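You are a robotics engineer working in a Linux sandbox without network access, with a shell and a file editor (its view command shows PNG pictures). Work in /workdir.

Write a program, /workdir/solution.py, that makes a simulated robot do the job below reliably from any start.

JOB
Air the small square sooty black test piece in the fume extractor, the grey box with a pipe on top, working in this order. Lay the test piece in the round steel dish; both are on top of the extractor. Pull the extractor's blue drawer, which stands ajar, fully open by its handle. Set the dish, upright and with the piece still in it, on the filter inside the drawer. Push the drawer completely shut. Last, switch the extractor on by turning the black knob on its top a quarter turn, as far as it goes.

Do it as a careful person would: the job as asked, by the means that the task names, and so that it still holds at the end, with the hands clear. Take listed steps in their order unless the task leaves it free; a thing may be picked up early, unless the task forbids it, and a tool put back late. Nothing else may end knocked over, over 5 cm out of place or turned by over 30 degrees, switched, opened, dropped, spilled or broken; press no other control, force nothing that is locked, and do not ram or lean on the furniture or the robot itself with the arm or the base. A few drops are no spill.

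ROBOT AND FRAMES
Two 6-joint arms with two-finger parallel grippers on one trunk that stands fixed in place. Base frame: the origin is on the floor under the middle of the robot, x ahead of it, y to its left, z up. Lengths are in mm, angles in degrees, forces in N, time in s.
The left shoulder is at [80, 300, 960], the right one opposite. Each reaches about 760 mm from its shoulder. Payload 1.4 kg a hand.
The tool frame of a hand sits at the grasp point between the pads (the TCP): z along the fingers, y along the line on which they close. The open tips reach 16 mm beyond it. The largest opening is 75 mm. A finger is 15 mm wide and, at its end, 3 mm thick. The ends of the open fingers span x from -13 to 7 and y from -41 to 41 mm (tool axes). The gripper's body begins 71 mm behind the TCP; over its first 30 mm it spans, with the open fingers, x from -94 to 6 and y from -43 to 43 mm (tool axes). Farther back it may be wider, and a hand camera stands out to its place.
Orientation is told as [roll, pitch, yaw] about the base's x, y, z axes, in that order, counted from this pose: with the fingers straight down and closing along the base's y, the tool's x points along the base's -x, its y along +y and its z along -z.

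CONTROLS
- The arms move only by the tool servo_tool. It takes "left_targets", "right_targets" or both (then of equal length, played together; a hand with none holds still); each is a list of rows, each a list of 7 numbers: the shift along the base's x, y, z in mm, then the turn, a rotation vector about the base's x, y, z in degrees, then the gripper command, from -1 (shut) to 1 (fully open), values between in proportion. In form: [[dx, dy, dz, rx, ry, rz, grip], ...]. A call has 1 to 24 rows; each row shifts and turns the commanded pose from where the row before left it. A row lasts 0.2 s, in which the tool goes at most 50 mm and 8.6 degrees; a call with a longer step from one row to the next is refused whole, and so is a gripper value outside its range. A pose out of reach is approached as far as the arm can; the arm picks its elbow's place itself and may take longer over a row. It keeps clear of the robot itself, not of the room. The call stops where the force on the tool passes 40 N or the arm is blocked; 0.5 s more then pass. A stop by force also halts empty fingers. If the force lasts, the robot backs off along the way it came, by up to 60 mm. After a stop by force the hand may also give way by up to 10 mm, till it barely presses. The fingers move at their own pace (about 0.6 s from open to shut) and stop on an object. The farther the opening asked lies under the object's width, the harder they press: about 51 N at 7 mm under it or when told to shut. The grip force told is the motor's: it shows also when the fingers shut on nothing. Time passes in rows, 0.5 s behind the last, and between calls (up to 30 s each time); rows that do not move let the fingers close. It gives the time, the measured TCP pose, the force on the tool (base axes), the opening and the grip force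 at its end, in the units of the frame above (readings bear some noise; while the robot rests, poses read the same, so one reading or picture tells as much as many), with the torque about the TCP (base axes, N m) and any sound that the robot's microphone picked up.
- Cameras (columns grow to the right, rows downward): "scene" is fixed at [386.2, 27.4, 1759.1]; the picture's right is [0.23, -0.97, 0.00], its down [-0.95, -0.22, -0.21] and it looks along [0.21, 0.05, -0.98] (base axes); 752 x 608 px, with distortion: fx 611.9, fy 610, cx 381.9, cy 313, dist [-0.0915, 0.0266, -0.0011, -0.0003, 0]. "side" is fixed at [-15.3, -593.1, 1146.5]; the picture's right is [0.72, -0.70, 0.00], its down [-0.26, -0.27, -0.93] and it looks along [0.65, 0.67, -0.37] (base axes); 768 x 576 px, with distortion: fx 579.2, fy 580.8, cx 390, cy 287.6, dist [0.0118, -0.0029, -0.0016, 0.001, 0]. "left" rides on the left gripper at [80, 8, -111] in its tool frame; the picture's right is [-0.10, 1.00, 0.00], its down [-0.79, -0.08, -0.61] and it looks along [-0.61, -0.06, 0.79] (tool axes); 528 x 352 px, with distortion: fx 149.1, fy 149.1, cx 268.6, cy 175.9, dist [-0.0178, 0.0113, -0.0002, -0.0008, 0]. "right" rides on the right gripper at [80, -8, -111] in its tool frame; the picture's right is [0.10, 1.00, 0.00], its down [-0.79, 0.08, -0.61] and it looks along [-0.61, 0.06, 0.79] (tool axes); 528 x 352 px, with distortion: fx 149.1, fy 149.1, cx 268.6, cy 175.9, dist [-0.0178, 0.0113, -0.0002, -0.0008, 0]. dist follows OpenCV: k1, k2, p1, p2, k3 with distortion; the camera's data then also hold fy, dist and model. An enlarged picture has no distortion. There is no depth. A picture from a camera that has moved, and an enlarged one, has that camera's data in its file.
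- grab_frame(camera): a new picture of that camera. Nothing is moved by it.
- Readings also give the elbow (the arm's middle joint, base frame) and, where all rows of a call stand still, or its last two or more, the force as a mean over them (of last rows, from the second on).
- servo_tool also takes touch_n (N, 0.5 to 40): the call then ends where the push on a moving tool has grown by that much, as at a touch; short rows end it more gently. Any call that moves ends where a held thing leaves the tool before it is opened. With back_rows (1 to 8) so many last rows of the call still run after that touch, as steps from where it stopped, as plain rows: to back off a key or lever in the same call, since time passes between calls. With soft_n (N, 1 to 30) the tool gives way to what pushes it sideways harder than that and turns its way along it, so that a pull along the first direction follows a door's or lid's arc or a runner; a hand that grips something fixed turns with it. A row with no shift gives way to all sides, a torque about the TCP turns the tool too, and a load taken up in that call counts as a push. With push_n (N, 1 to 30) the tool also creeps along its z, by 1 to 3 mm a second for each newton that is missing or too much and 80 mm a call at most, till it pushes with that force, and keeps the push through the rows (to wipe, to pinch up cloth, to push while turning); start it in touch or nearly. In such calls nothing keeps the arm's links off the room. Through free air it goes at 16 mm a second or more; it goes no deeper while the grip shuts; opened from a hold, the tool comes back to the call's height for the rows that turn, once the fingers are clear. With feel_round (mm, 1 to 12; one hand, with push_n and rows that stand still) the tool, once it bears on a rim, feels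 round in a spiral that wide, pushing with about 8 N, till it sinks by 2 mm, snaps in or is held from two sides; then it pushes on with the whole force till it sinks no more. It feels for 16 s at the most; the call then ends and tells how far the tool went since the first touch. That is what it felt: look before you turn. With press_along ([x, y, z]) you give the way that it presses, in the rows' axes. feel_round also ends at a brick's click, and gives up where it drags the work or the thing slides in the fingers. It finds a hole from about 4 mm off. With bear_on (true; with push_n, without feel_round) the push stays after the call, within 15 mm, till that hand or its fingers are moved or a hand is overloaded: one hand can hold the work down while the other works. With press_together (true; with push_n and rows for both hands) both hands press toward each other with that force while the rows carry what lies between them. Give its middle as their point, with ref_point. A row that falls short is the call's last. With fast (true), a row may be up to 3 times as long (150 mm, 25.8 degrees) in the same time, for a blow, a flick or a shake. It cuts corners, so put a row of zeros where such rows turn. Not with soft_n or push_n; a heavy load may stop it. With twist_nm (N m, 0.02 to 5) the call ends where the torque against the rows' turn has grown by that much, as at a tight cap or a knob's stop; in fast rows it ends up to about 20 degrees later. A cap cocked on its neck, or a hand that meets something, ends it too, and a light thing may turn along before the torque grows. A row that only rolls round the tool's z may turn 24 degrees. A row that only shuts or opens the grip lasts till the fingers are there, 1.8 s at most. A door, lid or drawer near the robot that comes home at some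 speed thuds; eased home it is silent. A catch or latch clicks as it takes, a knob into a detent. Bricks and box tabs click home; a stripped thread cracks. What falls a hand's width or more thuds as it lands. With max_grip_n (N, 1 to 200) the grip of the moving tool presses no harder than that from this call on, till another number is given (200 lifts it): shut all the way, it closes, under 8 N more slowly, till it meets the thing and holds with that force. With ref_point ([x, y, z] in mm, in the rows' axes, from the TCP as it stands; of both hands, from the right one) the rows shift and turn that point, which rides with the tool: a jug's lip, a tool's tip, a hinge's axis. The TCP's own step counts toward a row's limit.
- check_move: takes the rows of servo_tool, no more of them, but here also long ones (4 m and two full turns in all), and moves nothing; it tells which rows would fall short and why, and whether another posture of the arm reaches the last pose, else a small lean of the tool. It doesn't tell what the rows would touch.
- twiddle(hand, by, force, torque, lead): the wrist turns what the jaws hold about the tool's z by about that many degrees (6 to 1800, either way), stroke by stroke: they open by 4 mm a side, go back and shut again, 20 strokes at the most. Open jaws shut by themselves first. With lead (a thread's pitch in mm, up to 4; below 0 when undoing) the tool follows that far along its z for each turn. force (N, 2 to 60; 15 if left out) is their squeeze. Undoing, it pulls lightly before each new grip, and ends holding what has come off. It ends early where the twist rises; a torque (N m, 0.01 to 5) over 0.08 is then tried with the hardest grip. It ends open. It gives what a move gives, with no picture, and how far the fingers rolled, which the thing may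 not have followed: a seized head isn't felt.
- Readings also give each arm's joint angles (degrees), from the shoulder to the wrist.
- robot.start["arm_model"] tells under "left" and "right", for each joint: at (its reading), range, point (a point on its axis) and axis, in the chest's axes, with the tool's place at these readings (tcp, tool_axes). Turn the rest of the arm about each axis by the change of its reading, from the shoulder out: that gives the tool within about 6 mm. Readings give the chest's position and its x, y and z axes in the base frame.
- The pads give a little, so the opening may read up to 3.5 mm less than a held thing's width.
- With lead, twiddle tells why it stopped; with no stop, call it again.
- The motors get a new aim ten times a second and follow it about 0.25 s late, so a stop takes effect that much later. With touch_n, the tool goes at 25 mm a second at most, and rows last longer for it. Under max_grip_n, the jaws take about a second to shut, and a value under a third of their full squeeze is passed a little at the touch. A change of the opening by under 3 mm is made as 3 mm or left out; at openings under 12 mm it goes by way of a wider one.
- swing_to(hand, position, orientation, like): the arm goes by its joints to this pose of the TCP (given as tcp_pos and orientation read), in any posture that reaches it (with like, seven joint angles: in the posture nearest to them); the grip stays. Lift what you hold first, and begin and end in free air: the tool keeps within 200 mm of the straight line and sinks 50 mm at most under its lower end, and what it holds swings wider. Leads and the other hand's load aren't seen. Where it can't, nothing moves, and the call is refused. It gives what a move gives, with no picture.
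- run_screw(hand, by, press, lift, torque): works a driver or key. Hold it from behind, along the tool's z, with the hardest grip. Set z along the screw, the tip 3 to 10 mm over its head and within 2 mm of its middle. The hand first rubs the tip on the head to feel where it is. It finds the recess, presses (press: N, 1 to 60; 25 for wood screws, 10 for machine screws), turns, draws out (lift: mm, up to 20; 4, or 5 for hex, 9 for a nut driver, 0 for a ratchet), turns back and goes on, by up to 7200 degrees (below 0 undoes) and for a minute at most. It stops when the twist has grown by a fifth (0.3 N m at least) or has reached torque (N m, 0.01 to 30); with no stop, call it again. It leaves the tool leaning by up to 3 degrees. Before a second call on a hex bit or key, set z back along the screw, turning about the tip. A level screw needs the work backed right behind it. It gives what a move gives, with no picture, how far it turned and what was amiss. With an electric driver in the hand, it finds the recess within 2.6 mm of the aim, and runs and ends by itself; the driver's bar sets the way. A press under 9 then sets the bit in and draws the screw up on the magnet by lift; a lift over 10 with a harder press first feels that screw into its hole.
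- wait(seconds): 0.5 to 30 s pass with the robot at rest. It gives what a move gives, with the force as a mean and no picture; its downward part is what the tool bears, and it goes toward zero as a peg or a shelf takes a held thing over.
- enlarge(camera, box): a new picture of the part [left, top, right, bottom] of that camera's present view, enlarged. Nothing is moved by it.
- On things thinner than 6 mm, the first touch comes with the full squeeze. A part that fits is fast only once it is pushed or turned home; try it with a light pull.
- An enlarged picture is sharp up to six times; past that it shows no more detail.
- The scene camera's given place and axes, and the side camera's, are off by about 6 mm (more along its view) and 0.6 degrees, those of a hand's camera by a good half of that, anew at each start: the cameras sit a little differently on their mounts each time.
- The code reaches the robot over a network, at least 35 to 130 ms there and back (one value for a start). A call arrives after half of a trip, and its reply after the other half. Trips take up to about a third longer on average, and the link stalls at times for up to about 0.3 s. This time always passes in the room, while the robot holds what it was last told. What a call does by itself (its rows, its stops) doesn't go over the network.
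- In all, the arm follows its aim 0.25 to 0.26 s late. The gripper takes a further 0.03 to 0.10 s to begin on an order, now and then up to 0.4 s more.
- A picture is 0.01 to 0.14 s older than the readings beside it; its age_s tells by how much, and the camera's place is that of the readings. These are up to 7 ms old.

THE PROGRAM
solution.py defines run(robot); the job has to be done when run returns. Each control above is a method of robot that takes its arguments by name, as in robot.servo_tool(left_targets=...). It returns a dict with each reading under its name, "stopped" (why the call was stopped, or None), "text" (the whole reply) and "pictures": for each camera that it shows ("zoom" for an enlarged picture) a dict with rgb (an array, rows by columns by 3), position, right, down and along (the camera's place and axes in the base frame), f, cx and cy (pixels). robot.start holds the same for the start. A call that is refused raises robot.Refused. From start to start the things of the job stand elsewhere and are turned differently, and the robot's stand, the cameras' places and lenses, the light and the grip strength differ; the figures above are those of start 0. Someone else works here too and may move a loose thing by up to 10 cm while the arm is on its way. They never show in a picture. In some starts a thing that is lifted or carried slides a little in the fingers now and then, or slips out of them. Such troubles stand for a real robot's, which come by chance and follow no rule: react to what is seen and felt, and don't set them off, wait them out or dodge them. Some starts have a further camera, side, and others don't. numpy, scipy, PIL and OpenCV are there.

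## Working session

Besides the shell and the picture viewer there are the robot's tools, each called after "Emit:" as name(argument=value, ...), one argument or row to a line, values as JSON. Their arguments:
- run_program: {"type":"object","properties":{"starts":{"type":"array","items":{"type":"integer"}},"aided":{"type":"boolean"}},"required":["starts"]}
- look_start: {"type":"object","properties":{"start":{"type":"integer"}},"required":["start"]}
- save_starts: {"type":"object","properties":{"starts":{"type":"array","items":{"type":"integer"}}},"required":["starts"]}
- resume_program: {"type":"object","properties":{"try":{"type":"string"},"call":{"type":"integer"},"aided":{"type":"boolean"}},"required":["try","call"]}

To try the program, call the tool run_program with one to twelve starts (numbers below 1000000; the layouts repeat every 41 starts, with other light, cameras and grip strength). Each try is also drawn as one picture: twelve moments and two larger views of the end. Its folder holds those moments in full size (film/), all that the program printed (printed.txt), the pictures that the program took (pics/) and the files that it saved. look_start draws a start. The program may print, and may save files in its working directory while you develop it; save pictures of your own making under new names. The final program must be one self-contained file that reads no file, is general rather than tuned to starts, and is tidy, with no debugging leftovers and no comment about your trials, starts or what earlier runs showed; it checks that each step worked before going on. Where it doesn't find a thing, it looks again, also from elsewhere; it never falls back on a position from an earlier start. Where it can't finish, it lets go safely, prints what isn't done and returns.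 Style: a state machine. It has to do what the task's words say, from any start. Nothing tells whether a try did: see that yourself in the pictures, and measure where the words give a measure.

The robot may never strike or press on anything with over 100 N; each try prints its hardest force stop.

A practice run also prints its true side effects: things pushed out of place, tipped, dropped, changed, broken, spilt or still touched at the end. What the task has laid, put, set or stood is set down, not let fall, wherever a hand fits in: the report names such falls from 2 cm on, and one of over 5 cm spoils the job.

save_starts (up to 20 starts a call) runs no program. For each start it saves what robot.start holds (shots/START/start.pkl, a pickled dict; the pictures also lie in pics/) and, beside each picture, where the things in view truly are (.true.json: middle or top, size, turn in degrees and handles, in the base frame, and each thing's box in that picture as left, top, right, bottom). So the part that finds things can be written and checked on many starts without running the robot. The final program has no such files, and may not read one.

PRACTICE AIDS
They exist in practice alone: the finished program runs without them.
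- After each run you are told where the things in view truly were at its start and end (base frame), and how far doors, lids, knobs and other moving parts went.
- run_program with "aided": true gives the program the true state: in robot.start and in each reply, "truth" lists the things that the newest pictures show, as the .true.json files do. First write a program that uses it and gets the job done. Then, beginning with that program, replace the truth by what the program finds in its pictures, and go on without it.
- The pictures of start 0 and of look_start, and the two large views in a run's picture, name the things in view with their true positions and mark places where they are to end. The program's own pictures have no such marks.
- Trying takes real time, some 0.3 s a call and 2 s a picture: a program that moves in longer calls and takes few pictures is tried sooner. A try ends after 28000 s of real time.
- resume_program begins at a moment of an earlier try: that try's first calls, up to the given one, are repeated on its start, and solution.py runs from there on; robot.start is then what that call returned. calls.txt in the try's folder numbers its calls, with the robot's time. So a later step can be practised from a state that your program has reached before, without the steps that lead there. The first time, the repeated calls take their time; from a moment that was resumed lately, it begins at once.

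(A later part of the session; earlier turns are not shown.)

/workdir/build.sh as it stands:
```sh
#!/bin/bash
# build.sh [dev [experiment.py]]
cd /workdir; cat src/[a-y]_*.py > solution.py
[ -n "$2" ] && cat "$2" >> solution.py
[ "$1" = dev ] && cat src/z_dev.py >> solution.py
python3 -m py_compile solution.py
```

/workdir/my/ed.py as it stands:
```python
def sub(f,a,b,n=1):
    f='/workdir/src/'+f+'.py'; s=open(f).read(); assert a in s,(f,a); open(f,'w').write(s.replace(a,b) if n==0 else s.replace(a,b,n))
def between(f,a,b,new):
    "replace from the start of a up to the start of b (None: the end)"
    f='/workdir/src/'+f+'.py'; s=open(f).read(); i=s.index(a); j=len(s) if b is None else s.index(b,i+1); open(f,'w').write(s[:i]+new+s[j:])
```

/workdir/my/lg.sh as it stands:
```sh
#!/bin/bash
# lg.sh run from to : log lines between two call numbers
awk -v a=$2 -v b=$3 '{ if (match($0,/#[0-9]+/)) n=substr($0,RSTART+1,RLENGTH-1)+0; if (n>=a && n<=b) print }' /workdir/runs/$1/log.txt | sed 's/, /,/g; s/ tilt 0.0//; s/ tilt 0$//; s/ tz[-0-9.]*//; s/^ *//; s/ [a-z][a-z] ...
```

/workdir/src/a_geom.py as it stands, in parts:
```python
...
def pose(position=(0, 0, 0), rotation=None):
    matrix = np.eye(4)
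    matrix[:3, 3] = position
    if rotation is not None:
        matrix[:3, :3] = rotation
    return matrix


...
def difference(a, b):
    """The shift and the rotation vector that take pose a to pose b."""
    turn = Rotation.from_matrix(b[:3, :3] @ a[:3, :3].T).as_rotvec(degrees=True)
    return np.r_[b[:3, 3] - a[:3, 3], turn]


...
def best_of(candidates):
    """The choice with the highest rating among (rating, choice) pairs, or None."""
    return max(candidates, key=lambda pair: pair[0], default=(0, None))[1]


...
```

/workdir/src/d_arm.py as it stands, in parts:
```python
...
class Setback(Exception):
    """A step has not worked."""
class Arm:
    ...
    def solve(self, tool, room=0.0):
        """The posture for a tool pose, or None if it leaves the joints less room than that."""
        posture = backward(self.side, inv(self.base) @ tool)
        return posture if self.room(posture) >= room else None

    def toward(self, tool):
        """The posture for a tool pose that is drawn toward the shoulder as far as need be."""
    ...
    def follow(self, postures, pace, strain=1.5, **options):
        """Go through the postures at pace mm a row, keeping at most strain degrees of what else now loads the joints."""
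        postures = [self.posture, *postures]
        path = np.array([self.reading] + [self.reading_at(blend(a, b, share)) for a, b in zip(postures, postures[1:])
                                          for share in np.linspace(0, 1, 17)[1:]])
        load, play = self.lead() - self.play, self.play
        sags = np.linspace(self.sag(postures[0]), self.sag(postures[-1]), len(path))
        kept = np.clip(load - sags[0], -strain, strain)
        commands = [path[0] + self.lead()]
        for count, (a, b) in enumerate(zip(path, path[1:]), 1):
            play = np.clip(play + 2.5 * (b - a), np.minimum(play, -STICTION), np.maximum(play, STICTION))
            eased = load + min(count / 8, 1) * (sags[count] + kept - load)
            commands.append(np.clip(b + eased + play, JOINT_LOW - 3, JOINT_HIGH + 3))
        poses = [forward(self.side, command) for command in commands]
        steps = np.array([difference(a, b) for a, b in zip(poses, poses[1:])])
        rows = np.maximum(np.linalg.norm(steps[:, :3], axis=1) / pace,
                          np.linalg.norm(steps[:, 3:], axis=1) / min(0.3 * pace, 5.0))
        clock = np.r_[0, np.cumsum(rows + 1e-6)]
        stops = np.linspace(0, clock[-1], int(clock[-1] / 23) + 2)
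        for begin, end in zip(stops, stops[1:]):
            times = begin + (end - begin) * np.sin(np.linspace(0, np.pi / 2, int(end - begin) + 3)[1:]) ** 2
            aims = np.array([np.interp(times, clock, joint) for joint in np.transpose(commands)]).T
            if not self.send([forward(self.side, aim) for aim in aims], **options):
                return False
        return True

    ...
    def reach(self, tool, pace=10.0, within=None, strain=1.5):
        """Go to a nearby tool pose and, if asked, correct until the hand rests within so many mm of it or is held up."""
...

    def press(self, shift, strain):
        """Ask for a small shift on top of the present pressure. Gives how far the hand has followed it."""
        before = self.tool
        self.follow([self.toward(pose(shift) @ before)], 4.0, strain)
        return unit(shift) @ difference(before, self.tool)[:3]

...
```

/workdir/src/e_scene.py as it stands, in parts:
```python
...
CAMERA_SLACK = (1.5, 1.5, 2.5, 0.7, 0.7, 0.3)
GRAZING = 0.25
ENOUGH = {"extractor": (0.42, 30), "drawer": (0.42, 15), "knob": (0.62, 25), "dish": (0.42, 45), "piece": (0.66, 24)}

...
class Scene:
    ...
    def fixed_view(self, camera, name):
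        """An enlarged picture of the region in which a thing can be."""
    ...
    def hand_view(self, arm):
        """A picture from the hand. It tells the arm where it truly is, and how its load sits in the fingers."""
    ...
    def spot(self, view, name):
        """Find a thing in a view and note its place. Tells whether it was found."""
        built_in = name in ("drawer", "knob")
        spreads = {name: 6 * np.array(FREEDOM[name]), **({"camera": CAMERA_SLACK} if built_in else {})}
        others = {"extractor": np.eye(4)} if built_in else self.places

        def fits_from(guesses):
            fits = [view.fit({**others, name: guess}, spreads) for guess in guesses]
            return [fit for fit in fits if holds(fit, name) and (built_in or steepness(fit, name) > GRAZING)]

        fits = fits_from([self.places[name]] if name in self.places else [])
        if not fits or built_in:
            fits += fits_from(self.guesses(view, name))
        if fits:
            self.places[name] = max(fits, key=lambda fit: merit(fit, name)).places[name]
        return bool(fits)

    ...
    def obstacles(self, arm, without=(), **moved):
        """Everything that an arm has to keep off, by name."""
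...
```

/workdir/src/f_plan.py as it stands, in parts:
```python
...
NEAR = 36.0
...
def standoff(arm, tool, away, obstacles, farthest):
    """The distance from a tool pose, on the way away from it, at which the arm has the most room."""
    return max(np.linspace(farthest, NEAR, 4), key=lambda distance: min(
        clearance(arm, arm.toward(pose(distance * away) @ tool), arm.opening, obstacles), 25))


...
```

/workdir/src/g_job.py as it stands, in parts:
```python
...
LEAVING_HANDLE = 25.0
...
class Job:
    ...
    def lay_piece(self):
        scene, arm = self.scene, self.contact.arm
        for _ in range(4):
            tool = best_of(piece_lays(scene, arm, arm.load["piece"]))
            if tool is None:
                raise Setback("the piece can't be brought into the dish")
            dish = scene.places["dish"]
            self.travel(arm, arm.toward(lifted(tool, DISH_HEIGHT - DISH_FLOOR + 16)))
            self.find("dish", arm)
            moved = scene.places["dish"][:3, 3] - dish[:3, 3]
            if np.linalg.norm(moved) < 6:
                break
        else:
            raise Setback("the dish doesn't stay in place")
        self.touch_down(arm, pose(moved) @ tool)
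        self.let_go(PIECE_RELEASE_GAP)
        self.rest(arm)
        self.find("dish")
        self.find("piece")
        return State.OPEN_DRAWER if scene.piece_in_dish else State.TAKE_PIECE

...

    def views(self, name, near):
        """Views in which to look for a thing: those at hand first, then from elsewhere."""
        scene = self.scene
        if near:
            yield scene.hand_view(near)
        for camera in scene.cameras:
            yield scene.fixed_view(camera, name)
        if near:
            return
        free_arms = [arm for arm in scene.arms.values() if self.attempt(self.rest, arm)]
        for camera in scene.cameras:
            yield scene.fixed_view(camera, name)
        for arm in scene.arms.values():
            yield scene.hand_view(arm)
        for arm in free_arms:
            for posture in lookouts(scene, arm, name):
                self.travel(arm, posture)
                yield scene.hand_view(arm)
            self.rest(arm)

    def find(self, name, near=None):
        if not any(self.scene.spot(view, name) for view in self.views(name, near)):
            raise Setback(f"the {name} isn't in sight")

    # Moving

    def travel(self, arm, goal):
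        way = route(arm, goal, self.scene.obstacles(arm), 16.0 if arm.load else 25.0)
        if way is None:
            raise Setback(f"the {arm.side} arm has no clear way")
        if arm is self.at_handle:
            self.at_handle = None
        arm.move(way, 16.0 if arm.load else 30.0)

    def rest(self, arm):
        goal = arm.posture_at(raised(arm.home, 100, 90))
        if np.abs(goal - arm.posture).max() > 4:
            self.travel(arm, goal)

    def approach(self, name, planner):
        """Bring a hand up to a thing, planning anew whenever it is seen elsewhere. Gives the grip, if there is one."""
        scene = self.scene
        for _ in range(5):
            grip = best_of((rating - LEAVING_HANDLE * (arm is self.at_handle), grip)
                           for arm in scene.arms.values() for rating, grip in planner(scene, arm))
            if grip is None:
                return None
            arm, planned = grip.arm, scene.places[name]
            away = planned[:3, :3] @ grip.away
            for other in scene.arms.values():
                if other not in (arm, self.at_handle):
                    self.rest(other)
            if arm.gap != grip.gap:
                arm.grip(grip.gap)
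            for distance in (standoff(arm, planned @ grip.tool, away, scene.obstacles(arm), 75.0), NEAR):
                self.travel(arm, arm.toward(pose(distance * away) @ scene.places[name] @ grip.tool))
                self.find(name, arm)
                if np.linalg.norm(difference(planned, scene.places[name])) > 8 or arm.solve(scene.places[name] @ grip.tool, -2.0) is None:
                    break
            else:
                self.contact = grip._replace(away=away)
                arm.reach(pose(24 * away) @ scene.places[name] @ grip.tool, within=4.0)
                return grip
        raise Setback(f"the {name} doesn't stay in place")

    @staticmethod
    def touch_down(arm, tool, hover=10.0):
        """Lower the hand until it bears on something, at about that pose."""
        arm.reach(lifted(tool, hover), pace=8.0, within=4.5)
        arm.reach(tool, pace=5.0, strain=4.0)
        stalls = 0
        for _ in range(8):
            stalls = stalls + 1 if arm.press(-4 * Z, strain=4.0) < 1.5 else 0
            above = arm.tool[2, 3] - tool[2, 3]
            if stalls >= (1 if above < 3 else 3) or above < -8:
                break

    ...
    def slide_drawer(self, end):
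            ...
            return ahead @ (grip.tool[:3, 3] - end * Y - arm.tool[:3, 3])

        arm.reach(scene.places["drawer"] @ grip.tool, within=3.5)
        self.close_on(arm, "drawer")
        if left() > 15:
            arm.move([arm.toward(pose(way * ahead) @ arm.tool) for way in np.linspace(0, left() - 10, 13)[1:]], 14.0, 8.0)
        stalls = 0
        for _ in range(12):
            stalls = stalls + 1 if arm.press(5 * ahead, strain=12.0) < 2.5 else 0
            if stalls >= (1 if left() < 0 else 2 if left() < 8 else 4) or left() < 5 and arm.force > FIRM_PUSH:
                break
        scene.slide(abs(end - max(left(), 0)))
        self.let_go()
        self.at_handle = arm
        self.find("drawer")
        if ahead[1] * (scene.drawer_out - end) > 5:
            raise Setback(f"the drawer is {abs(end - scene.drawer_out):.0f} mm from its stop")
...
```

```bash
cd /workdir/my && ./lg.sh 015_start6 103 115 170;  ./lg.sh 015_start6 172 205 130 | grep -v 'r n[0-9]' | tail -12; ./lg.sh 015_start9 9 16 170 | grep spot; for r in 3 6 9 15; do grep -B4 'let_go' ../runs/015_start$r/log.txt | grep 'o1[12]\.[0-9] ' | sed 's/ d\[[^]]*\]//; s/ q\[[^]]*\]//; s/, /,/g;  s/ tz[-0-9.]*//' | tr -d '\n' | sed 's/  */ /g'; echo; done
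```

```text
#103 spot dish fixed True 0.82/120 [7.5,-355.8,-195.0] yaw -30 true [7.9,-355.7,-195.0] yaw 41
#104 spot piece fixed True 0.94/40 [6.2,-356.6,-181.5] yaw 8 true [7.2,-356.4,-181.0] yaw 8
[300s] == shut_drawer
#105 spot drawer fixed True 0.78/212 0.28/208 [0.0,-300.4,0.0] yaw 0 true 300.0
#106 r n2 d[-6,1,21] at [-22.4,-597.8,-104.2] q[-8,38,148,-29,12,-40] F[1,-2,-6] o35.8 
#107 look r  jump [0.3,1.2,0.6,0.6,0.7,0.2] ex0.79/54 dr0.54/95 di0.63/80 pi0.70/36
#107 spot drawer hand True 0.45/121 0.35/106 [0.0,-300.3,0.0] yaw 0 true 300.0
#108 r n3 d[21,5,-40] at [-11.1,-578.2,-139.0] q[-6,49,141,-33,11,-42] F[-2,-2,4] o35.8 
#109 look r  jump [1.2,0.8,0.6,-0.1,0.2,0.1] ex0.78/42 dr0.41/71 di0.81/39
#109 spot drawer hand True 0.47/74 0.41/71 [0.0,-285.5,0.0] yaw 0 true 300.0
#110 r n3 d[-9,3,38] at [-20.2,-581.6,-104.5] q[-5,39,146,-29,10,-42] F[1,-1,-4] o35.8 
#111 look r  jump [-1.0,2.8,-0.3,0.0,0.2,-0.4] ex0.80/53 dr0.56/91 di0.65/85 pi0.70/38
#111 spot drawer hand True 0.47/118 0.35/105 [0.0,-296.6,0.0] yaw 0 true 300.0
#112 r n2 d[-12,-9,-4] at [-22.2,-594.8,-106.5] q[-7,39,148,-29,10,-40] F[1,0,0] o35.8 
#113 look r  jump [-0.1,-0.1,-0.4,-0.0,0.1,0.4] ex0.80/52 dr0.54/94 di0.62/78 pi0.65/33
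#113 spot drawer hand True 0.44/121 0.35/105 [0.0,-299.9,0.0] yaw 0 true 300.0
#114 r n3 d[22,6,-34] at [-10.9,-576.7,-138.7] q[-6,49,142,-34,10,-42] F[-1,-1,2] o35.8 
#115 look r  jump [2.6,0.1,0.7,0.0,-0.2,-0.0] ex0.78/42 dr0.41/72 di0.84/37
#115 spot drawer hand True 0.45/75 0.41/72 [0.0,-285.7,0.0] yaw 0 true 300.0
#183 look r  jump [2.2,-0.4,0.3,0.1,-0.1,0.1] ex0.79/42 dr0.41/71 di0.82/37
#183 spot drawer hand True 0.44/73 0.42/71 [0.0,-284.7,0.0] yaw 0 true 300.0
#185 look r  jump [-0.9,1.4,-0.3,0.0,0.1,-0.5] ex0.78/53 dr0.57/96 di0.67/83 pi0.67/38
#185 spot drawer hand True 0.49/123 0.34/105 [0.0,-297.0,0.0] yaw 0 true 300.0
#187 look r  jump [0.3,-0.5,0.1,-0.0,-0.1,0.4] ex0.79/53 dr0.53/93 di0.64/78 pi0.60/36
#187 spot drawer hand True 0.43/121 0.34/105 [0.0,-299.8,0.0] yaw 0 true 300.0
#189 look r  jump [2.1,-1.0,0.5,0.1,-0.0,0.1] ex0.77/40 dr0.41/71 di0.80/35
#189 spot drawer hand False 0.42/70 0.41/71 [0.0,-299.8,0.0] yaw 0 true 300.0
#190 spot drawer fixed True 0.79/202 0.28/208 [0.0,-300.5,0.0] yaw 0 true 300.0
[567s] == let_go
#204 spot drawer fixed True 0.61/116 0.20/104 [0.0,0.6,0.0] yaw 0 true -0.0
[577s] == turn_knob
#9 spot piece fixed True 0.91/40 0.40/40 [-178.4,137.9,0.0] yaw 2 true [-178.8,136.5,0.0] yaw 2
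#11 spot piece hand True 0.92/45 [-178.1,137.0,0.0] yaw 3 true [-178.8,136.5,0.0] yaw 2
#13 spot piece hand False 0.88/45 0.48/45 [-178.1,137.0,0.0] yaw 3 true [-178.8,136.5,0.0] yaw 2
#14 spot piece fixed False 0.90/22 0.40/40 [-178.1,137.0,0.0] yaw 3 true [-178.8,136.5,0.0] yaw 2
#15 spot piece fixed False 0.35/45 0.38/23 [-178.1,137.0,0.0] yaw 3 true [-178.8,136.5,0.0] yaw 2
#16 spot dish fixed True 0.83/120 [-11.1,-39.4,0.0] yaw 0 true [-11.9,-40.3,0.0] yaw 1
 #50 r n3 at [22.1,-564.9,-168.9] F[3,5,2] o11.8 #51 r n3 at [22.5,-569.1,-169.1] F[4,4,4] o11.8 #52 r n3 at [22.8,-571.9,-169.5] F[6,8,2] o11.8 #53 r n3 at [22.9,-572.2,-169.8] F[10,9,0] o11.8 #100 r n3 at [13.8,-267.5,-171.8] F[-4,-6,6] o11.5 #101 r n3 at [13.8,-263.4,-171.7] F[-7,-4,6] o11.5 #102 r n3 at [14.1,-259.8,-171.1] F[-5,-6,8] o11.5 #103 r n3 at [13.3,-259.7,-171.8] F[-8,-9,11] o11.5 #121 l n4 at [-131.5,-142.6,23.8] F[-5,3,-3] o11.5 
 #67 r n3 at [-4.3,-557.0,-173.5] F[4,4,-10] o11.9 #68 r n3 at [-4.2,-561.8,-173.8] F[4,3,-10] o11.9 #69 r n3 at [-4.5,-567.4,-173.8] F[4,4,-12] o11.9 #70 r n3 at [-4.9,-568.2,-173.9] F[7,8,-14] o11.9 #197 r n3 at [-5.2,-268.8,-172.2] F[-13,-6,8] o11.5 #198 r n3 at [-5.0,-264.0,-171.9] F[-5,-3,5] o11.5 #199 r n3 at [-5.2,-260.1,-172.4] F[-9,-5,8] o11.5 heard: thud #200 r n3 at [-5.9,-260.1,-173.1] F[-13,-8,9] o11.5 #218 l n4 at [-135.8,-144.4,26.4] F[-3,1,3] o11.5 #219 l n4 at [-135.5,-144.5,26.7] F[-8,1,3] o12.4 
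 #59 r n3 at [-5.9,-556.9,-171.2] F[4,5,-10] o11.7 #60 r n3 at [-6.4,-562.7,-171.6] F[3,4,-6] o11.7 #61 r n3 at [-6.6,-567.7,-171.5] F[4,4,-7] o11.7 #62 r n3 at [-6.6,-568.3,-171.3] F[8,8,-10] o11.7 #109 r n3 at [-6.5,-272.8,-172.2] F[-8,-5,7] o11.7 #110 r n3 at [-6.8,-268.4,-172.6] F[-11,-6,10] o11.7 #111 r n3 at [-6.9,-262.8,-172.3] F[-8,-5,7] o11.7 heard: thud #112 r n3 at [-6.8,-262.9,-172.7] F[-9,-5,8] o11.7 #132 l n4 at [-133.4,-144.1,27.4] F[-4,0,2] o11.2 #133 l n4 at [-133.4,-143.4,26.9] F[-16,4,0] o12.2 
 #47 l n3 at [-2.8,-550.5,-174.1] F[-1,9,2] o11.8 #48 l n3 at [-2.8,-557.6,-173.9] F[-2,10,5] o11.8 #49 l n3 at [-3.1,-563.7,-174.4] F[-4,12,6] o11.8 #50 l n3 at [-3.2,-563.9,-174.5] F[-2,12,3] o11.8 #98 l n3 at [-1.5,-266.3,-173.8] F[-5,-5,6] o11.8 #99 l n3 at [-1.4,-261.2,-173.4] F[-3,-4,4] o11.8 #100 l n3 at [-1.5,-257.4,-173.7] F[-4,-6,5] o11.8 heard: thud #101 l n3 at [-1.0,-257.2,-173.6] F[-5,-8,6] o11.8 #122 l n4 at [-132.2,-142.9,25.0] F[-4,-2,1] o11.2 
```

```bash
cd /workdir/my && cat > /tmp/e.py <<'E'
import sys; sys.path.insert(0,'/workdir/my')
from ed import *
between('g_job','    def views','        free_arms =','''    def views(self, name):
        """Views in which to look for a thing: those at hand first, then from elsewhere."""
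        scene = self.scene
        for camera in scene.cameras:
            yield scene.fixed_view(camera, name)
''')
between('g_job','    def find','    # Moving','''    def find(self, name):
        if not any(self.scene.spot(view, name) for view in self.views(name)):
            raise Setback(f"the {name} isn't in sight")

    def glance(self, name, arm):
        """Look from the hand where it is and, without moving, whether a loose thing has been moved. Tells whether it was seen."""
        scene = self.scene
        view = scene.hand_view(arm)
        return name in BUILT_IN or scene.spot(view, name) or any(scene.spot(scene.fixed_view(camera, name), name)
                                                                 for camera in scene.cameras)

''')
sub('e_scene','built_in = name in ("drawer", "knob")','built_in = name in BUILT_IN')
sub('e_scene','GRAZING = 0.25\n','GRAZING = 0.22\nBUILT_IN = ("drawer", "knob")\n')
between('g_job','    def approach','    @staticmethod','''    def approach(self, name, planner):
        """Bring a hand up to a thing, planning anew whenever it is seen elsewhere. Gives the grip, if there is one."""
        scene = self.scene
        for attempt in range(6):
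            grip = best_of((rating - LEAVING_HANDLE * (arm is self.at_handle), grip)
                           for arm in scene.arms.values() for rating, grip in planner(scene, arm))
            if grip is None:
                return None
            arm, planned = grip.arm, scene.places[name]
            away = planned[:3, :3] @ grip.away
            room = min(arm.room(arm.toward(planned @ grip.tool)), 10) - 3 - attempt
            for other in scene.arms.values():
                if other not in (arm, self.at_handle):
                    self.rest(other)
            if arm.gap != grip.gap:
                arm.grip(grip.gap)
            for look, distance in enumerate((standoff(arm, planned @ grip.tool, away, scene.obstacles(arm), 75.0), NEAR)):
                self.travel(arm, arm.toward(pose(distance * away) @ scene.places[name] @ grip.tool))
                if not self.glance(name, arm) and look == 0 and attempt % 2 == 0:
                    self.find(name)
                    break
                if np.linalg.norm(difference(planned, scene.places[name])) > 8 or arm.solve(scene.places[name] @ grip.tool, room) is None:
                    break
            else:
                self.contact = grip._replace(away=away)
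                arm.reach(pose(24 * away) @ scene.places[name] @ grip.tool, within=4.0)
                return grip
        raise Setback(f"the {name} doesn't stay in place")

''')
sub('g_job','''            self.find("dish", arm)
''','''            if not self.glance("dish", arm):
                raise Setback("the dish isn't in sight")
''')
sub('g_job','        arm.reach(tool, pace=5.0, strain=4.0)\n','        arm.follow([arm.toward(tool)], 4.0, strain=4.0)\n')
sub('d_arm','def press(self, shift, strain):','def press(self, shift, pace, strain):')
sub('d_arm','@ before)], 4.0, strain)','@ before)], pace, strain)')
sub('g_job','arm.press(-4 * Z, strain=4.0)','arm.press(-4 * Z, 3.0, strain=4.0)')
sub('g_job','arm.press(5 * ahead, strain=12.0)','arm.press(5 * ahead, 0.6, strain=12.0)')
sub('d_arm','min(0.3 * pace, 5.0)','np.clip(0.3 * pace, 1.0, 5.0)')
E
python3 /tmp/e.py; cd ..; ./build.sh dev
```

```text
(no output)
```

Emit:
run_program(
  starts=[0,32,1,10,38,11,35,28],
  aided=true,
)

```text
start 0: the program ran to its end; ended at 376 s after 196 calls; force stops 0; side effects: none; picture: runs/016_start0/film.png
truly, at the start (base frame, mm): sooty test piece middle [761.0, 263.0, 804.0], turned -6.0 degrees; steel parts dish middle [655.0, 67.0, 821.0], turned -40.0 degrees; filter drawer middle [617.0, -33.0, 607.0], slid to 60.0 (shut 0.0, open 300.0); used filter middle [693.0, 42.0, 584.0], turned -45.0 degrees; extractor switch middle [587.0, 121.0, 811.0], turned to 0.0 degrees (shut 0.0, open 90.0); fire extinguisher middle [225.0, -580.0, 809.0], turned -135.0 degrees
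truly, at the end (base frame, mm): sooty test piece middle [745.0, 82.0, 623.0], turned -22.0 degrees; steel parts dish middle [741.0, 86.0, 626.0], turned -44.0 degrees; filter drawer middle [660.0, 9.0, 607.0], slid to -0.0 (shut 0.0, open 300.0); used filter middle [735.0, 85.0, 584.0], turned -45.0 degrees; extractor switch middle [587.0, 120.0, 811.0], turned to 90.0 degrees (shut 0.0, open 90.0); fire extinguisher middle [225.0, -580.0, 809.0], turned -135.0 degrees
truly, parts that move: filter drawer slides from 0 (shut) to 300 (open) mm: 60 at the start, -0 to 300 on the way, -0 at the end; extractor switch turns from 0 (shut) to 90 (open) degrees: 0 at the start, 0 to 90 on the way, 90 at the end

start 32: the program ran to its end; ended at 251 s after 125 calls; force stops 0; side effects: none; picture: runs/016_start32/film.png
truly, at the start (base frame, mm): sooty test piece middle [768.0, 276.0, 804.0], turned 9.0 degrees; steel parts dish middle [672.0, 23.0, 821.0], turned -49.0 degrees; filter drawer middle [617.0, -104.0, 607.0], slid to 60.0 (shut 0.0, open 300.0); used filter middle [693.0, -28.0, 584.0], turned -45.0 degrees; extractor switch middle [587.0, 50.0, 811.0], turned to 0.0 degrees (shut 0.0, open 90.0); fire extinguisher middle [225.0, -650.0, 809.0], turned -135.0 degrees
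truly, at the end (base frame, mm): sooty test piece middle [740.0, 16.0, 623.0], turned -39.0 degrees; steel parts dish middle [739.0, 18.0, 626.0], turned -64.0 degrees; filter drawer middle [660.0, -61.0, 607.0], slid to -0.0 (shut 0.0, open 300.0); used filter middle [735.0, 14.0, 584.0], turned -45.0 degrees; extractor switch middle [587.0, 50.0, 811.0], turned to 89.5 degrees (shut 0.0, open 90.0); fire extinguisher middle [225.0, -650.0, 809.0], turned -135.0 degrees
truly, parts that move: filter drawer slides from 0 (shut) to 300 (open) mm: 60 at the start, -0 to 300 on the way, -0 at the end; extractor switch turns from 0 (shut) to 90 (open) degrees: 0 at the start, 0 to 90 on the way, 89.5 at the end

start 1: the program ran to its end; ended at 280 s after 146 calls; force stops 0; side effects: none; picture: runs/016_start1/film.png
truly, at the start (base frame, mm): sooty test piece middle [767.0, 267.0, 804.0], turned 170.0 degrees; steel parts dish middle [658.0, 168.0, 821.0], turned -69.0 degrees; filter drawer middle [582.0, -68.0, 607.0], slid to 60.0 (shut 0.0, open 300.0); used filter middle [658.0, 7.0, 584.0], turned -45.0 degrees; extractor switch middle [552.0, 85.0, 811.0], turned to 0.0 degrees (shut 0.0, open 90.0); fire extinguisher middle [190.0, -615.0, 809.0], turned -135.0 degrees
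truly, at the end (base frame, mm): steel parts dish middle [706.0, 43.0, 626.0], turned -88.0 degrees; filter drawer middle [625.0, -26.0, 607.0], slid to -0.0 (shut 0.0, open 300.0); used filter middle [700.0, 49.0, 584.0], turned -45.0 degrees; extractor switch middle [552.0, 85.0, 811.0], turned to 89.9 degrees (shut 0.0, open 90.0); fire extinguisher middle [190.0, -615.0, 809.0], turned -135.0 degrees
truly, parts that move: filter drawer slides from 0 (shut) to 300 (open) mm: 60 at the start, -0 to 300 on the way, -0 at the end; extractor switch turns from 0 (shut) to 90 (open) degrees: 0 at the start, 0 to 90 on the way, 89.9 at the end

start 10: the program ran to its end; ended at 281 s after 143 calls; force stops 0; side effects: none; picture: runs/016_start10/film.png
truly, at the start (base frame, mm): sooty test piece middle [786.0, 261.0, 804.0], turned -169.0 degrees; steel parts dish middle [700.0, 99.0, 821.0], turned -46.0 degrees; filter drawer middle [617.0, -33.0, 607.0], slid to 60.0 (shut 0.0, open 300.0); used filter middle [693.0, 42.0, 584.0], turned -45.0 degrees; extractor switch middle [587.0, 121.0, 811.0], turned to 0.0 degrees (shut 0.0, open 90.0); fire extinguisher middle [225.0, -580.0, 809.0], turned -135.0 degrees
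truly, at the end (base frame, mm): sooty test piece middle [746.0, 80.0, 623.0], turned 175.0 degrees; steel parts dish middle [746.0, 80.0, 626.0], turned -34.0 degrees; filter drawer middle [660.0, 9.0, 607.0], slid to -0.0 (shut 0.0, open 300.0); used filter middle [735.0, 85.0, 584.0], turned -45.0 degrees; extractor switch middle [587.0, 120.0, 811.0], turned to 90.0 degrees (shut 0.0, open 90.0); fire extinguisher middle [225.0, -580.0, 809.0], turned -135.0 degrees
truly, parts that move: filter drawer slides from 0 (shut) to 300 (open) mm: 60 at the start, -0 to 300 on the way, -0 at the end; extractor switch turns from 0 (shut) to 90 (open) degrees: 0 at the start, 0 to 90 on the way, 90 at the end

start 38: the program ran to its end; ended at 265 s after 130 calls; force stops 0; side effects: none; picture: runs/016_start38/film.png
truly, at the start (base frame, mm): sooty test piece middle [676.0, 266.0, 804.0], turned 112.0 degrees; steel parts dish middle [708.0, 21.0, 821.0], turned -164.0 degrees; filter drawer middle [582.0, -68.0, 607.0], slid to 60.0 (shut 0.0, open 300.0); used filter middle [658.0, 7.0, 584.0], turned -45.0 degrees; extractor switch middle [552.0, 85.0, 811.0], turned to 0.0 degrees (shut 0.0, open 90.0); fire extinguisher middle [190.0, -615.0, 809.0], turned -135.0 degrees
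truly, at the end (base frame, mm): sooty test piece middle [711.0, 46.0, 623.0], turned 61.0 degrees; steel parts dish middle [706.0, 47.0, 626.0], turned -148.0 degrees; filter drawer middle [625.0, -26.0, 607.0], slid to 0.0 (shut 0.0, open 300.0); used filter middle [700.0, 49.0, 584.0], turned -45.0 degrees; extractor switch middle [552.0, 85.0, 811.0], turned to 89.5 degrees (shut 0.0, open 90.0); fire extinguisher middle [190.0, -615.0, 809.0], turned -135.0 degrees
truly, parts that move: filter drawer slides from 0 (shut) to 300 (open) mm: 60 at the start, -0 to 300 on the way, 0 at the end; extractor switch turns from 0 (shut) to 90 (open) degrees: 0 at the start, 0 to 90 on the way, 89.5 at the end

start 11: the program ran to its end; ended at 236 s after 123 calls; force stops 0; side effects: none; picture: runs/016_start11/film.png
truly, at the start (base frame, mm): sooty test piece middle [647.0, 235.0, 804.0], turned 140.0 degrees; steel parts dish middle [683.0, 21.0, 821.0], turned 99.0 degrees; filter drawer middle [582.0, -68.0, 607.0], slid to 60.0 (shut 0.0, open 300.0); used filter middle [658.0, 7.0, 584.0], turned -45.0 degrees; extractor switch middle [552.0, 85.0, 811.0], turned to 0.0 degrees (shut 0.0, open 90.0)
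truly, at the end (base frame, mm): filter drawer middle [625.0, -26.0, 607.0], slid to -0.0 (shut 0.0, open 300.0); extractor switch middle [552.0, 85.0, 811.0], turned to 90.0 degrees (shut 0.0, open 90.0); fire extinguisher middle [190.0, -615.0, 809.0], turned -135.0 degrees
truly, parts that move: filter drawer slides from 0 (shut) to 300 (open) mm: 60 at the start, -0 to 300 on the way, -0 at the end; extractor switch turns from 0 (shut) to 90 (open) degrees: 0 at the start, 0 to 90 on the way, 90 at the end

start 35: the program ran to its end; ended at 284 s after 147 calls; force stops 0; side effects: none; picture: runs/016_start35/film.png
truly, at the start (base frame, mm): sooty test piece middle [770.0, 197.0, 804.0], turned 66.0 degrees; steel parts dish middle [641.0, 100.0, 821.0], turned -98.0 degrees; filter drawer middle [547.0, -33.0, 607.0], slid to 60.0 (shut 0.0, open 300.0); used filter middle [622.0, 42.0, 584.0], turned -45.0 degrees; extractor switch middle [516.0, 121.0, 811.0], turned to 0.0 degrees (shut 0.0, open 90.0); fire extinguisher middle [154.0, -580.0, 809.0], turned -135.0 degrees
truly, at the end (base frame, mm): filter drawer middle [589.0, 9.0, 607.0], slid to -0.0 (shut 0.0, open 300.0); used filter middle [665.0, 85.0, 584.0], turned -45.0 degrees; extractor switch middle [517.0, 120.0, 811.0], turned to 90.0 degrees (shut 0.0, open 90.0); fire extinguisher middle [154.0, -580.0, 809.0], turned -135.0 degrees
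truly, parts that move: filter drawer slides from 0 (shut) to 300 (open) mm: 60 at the start, -0 to 300 on the way, -0 at the end; extractor switch turns from 0 (shut) to 90 (open) degrees: 0 at the start, 0 to 90 on the way, 90 at the end

start 28: the program ran to its end; ended at 249 s after 134 calls; force stops 0; side effects: none; picture: runs/016_start28/film.png
truly, at the start (base frame, mm): sooty test piece middle [768.0, 214.0, 804.0], turned -13.0 degrees; steel parts dish middle [674.0, 33.0, 821.0], turned -72.0 degrees; filter drawer middle [582.0, -68.0, 607.0], slid to 60.0 (shut 0.0, open 300.0); used filter middle [658.0, 7.0, 584.0], turned -45.0 degrees; extractor switch middle [552.0, 85.0, 811.0], turned to 0.0 degrees (shut 0.0, open 90.0); fire extinguisher middle [190.0, -615.0, 809.0], turned -135.0 degrees
truly, at the end (base frame, mm): sooty test piece middle [711.0, 36.0, 623.0], turned -16.0 degrees; steel parts dish middle [708.0, 39.0, 626.0], turned -64.0 degrees; filter drawer middle [625.0, -26.0, 607.0], slid to -0.0 (shut 0.0, open 300.0); used filter middle [700.0, 49.0, 584.0], turned -45.0 degrees; extractor switch middle [552.0, 85.0, 811.0], turned to 90.0 degrees (shut 0.0, open 90.0); fire extinguisher middle [190.0, -615.0, 809.0], turned -135.0 degrees
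truly, parts that move: filter drawer slides from 0 (shut) to 300 (open) mm: 60 at the start, -0 to 300 on the way, -0 at the end; extractor switch turns from 0 (shut) to 90 (open) degrees: 0 at the start, 0 to 90 on the way, 90 at the end
```

```bash
cd /workdir && ls && ls runs | tail -20 && wc -l src/* && cat my/st.sh my/lg.sh
```

```text
__pycache__
build.sh
my
pics
runs
shots
solution.py
src
start0
012_start4
013_start4
014_start22
014_start3
014_start30
014_start4
015_start0
015_start15
015_start3
015_start32
015_start6
015_start9
016_start0
016_start1
016_start10
016_start11
016_start28
016_start32
016_start35
016_start38
  171 src/a_geom.py
  135 src/b_kin.py
  346 src/c_vision.py
  197 src/d_arm.py
  208 src/e_scene.py
  319 src/f_plan.py
  378 src/g_job.py
   81 src/z_dev.py
 1835 total
#!/bin/bash
# states and troubles
for r in "$@"; do echo "--- $r"; awk '{ if (match($0,/#[0-9]+/)) n=substr($0,RSTART,RLENGTH); if ($2=="==") { if ($3!="touch_down" && $3!="let_go") printf "%s%s ", $3, n } else if ($0 !~ /^ +#/) print "\n  " n, $0 }' /workdir/runs/$r/log.txt | grep -v '^$' | cut -c1-330; done
#!/bin/bash
# lg.sh run from to : log lines between two call numbers
awk -v a=$2 -v b=$3 '{ if (match($0,/#[0-9]+/)) n=substr($0,RSTART+1,RLENGTH-1)+0; if (n>=a && n<=b) print }' /workdir/runs/$1/log.txt | sed 's/, /,/g; s/ tilt 0.0//; s/ tilt 0$//; s/ tz[-0-9.]*//; s/^ *//; s/ [a-z][a-z]0.00\/0//g' | cut -c1-${4:-170}
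```

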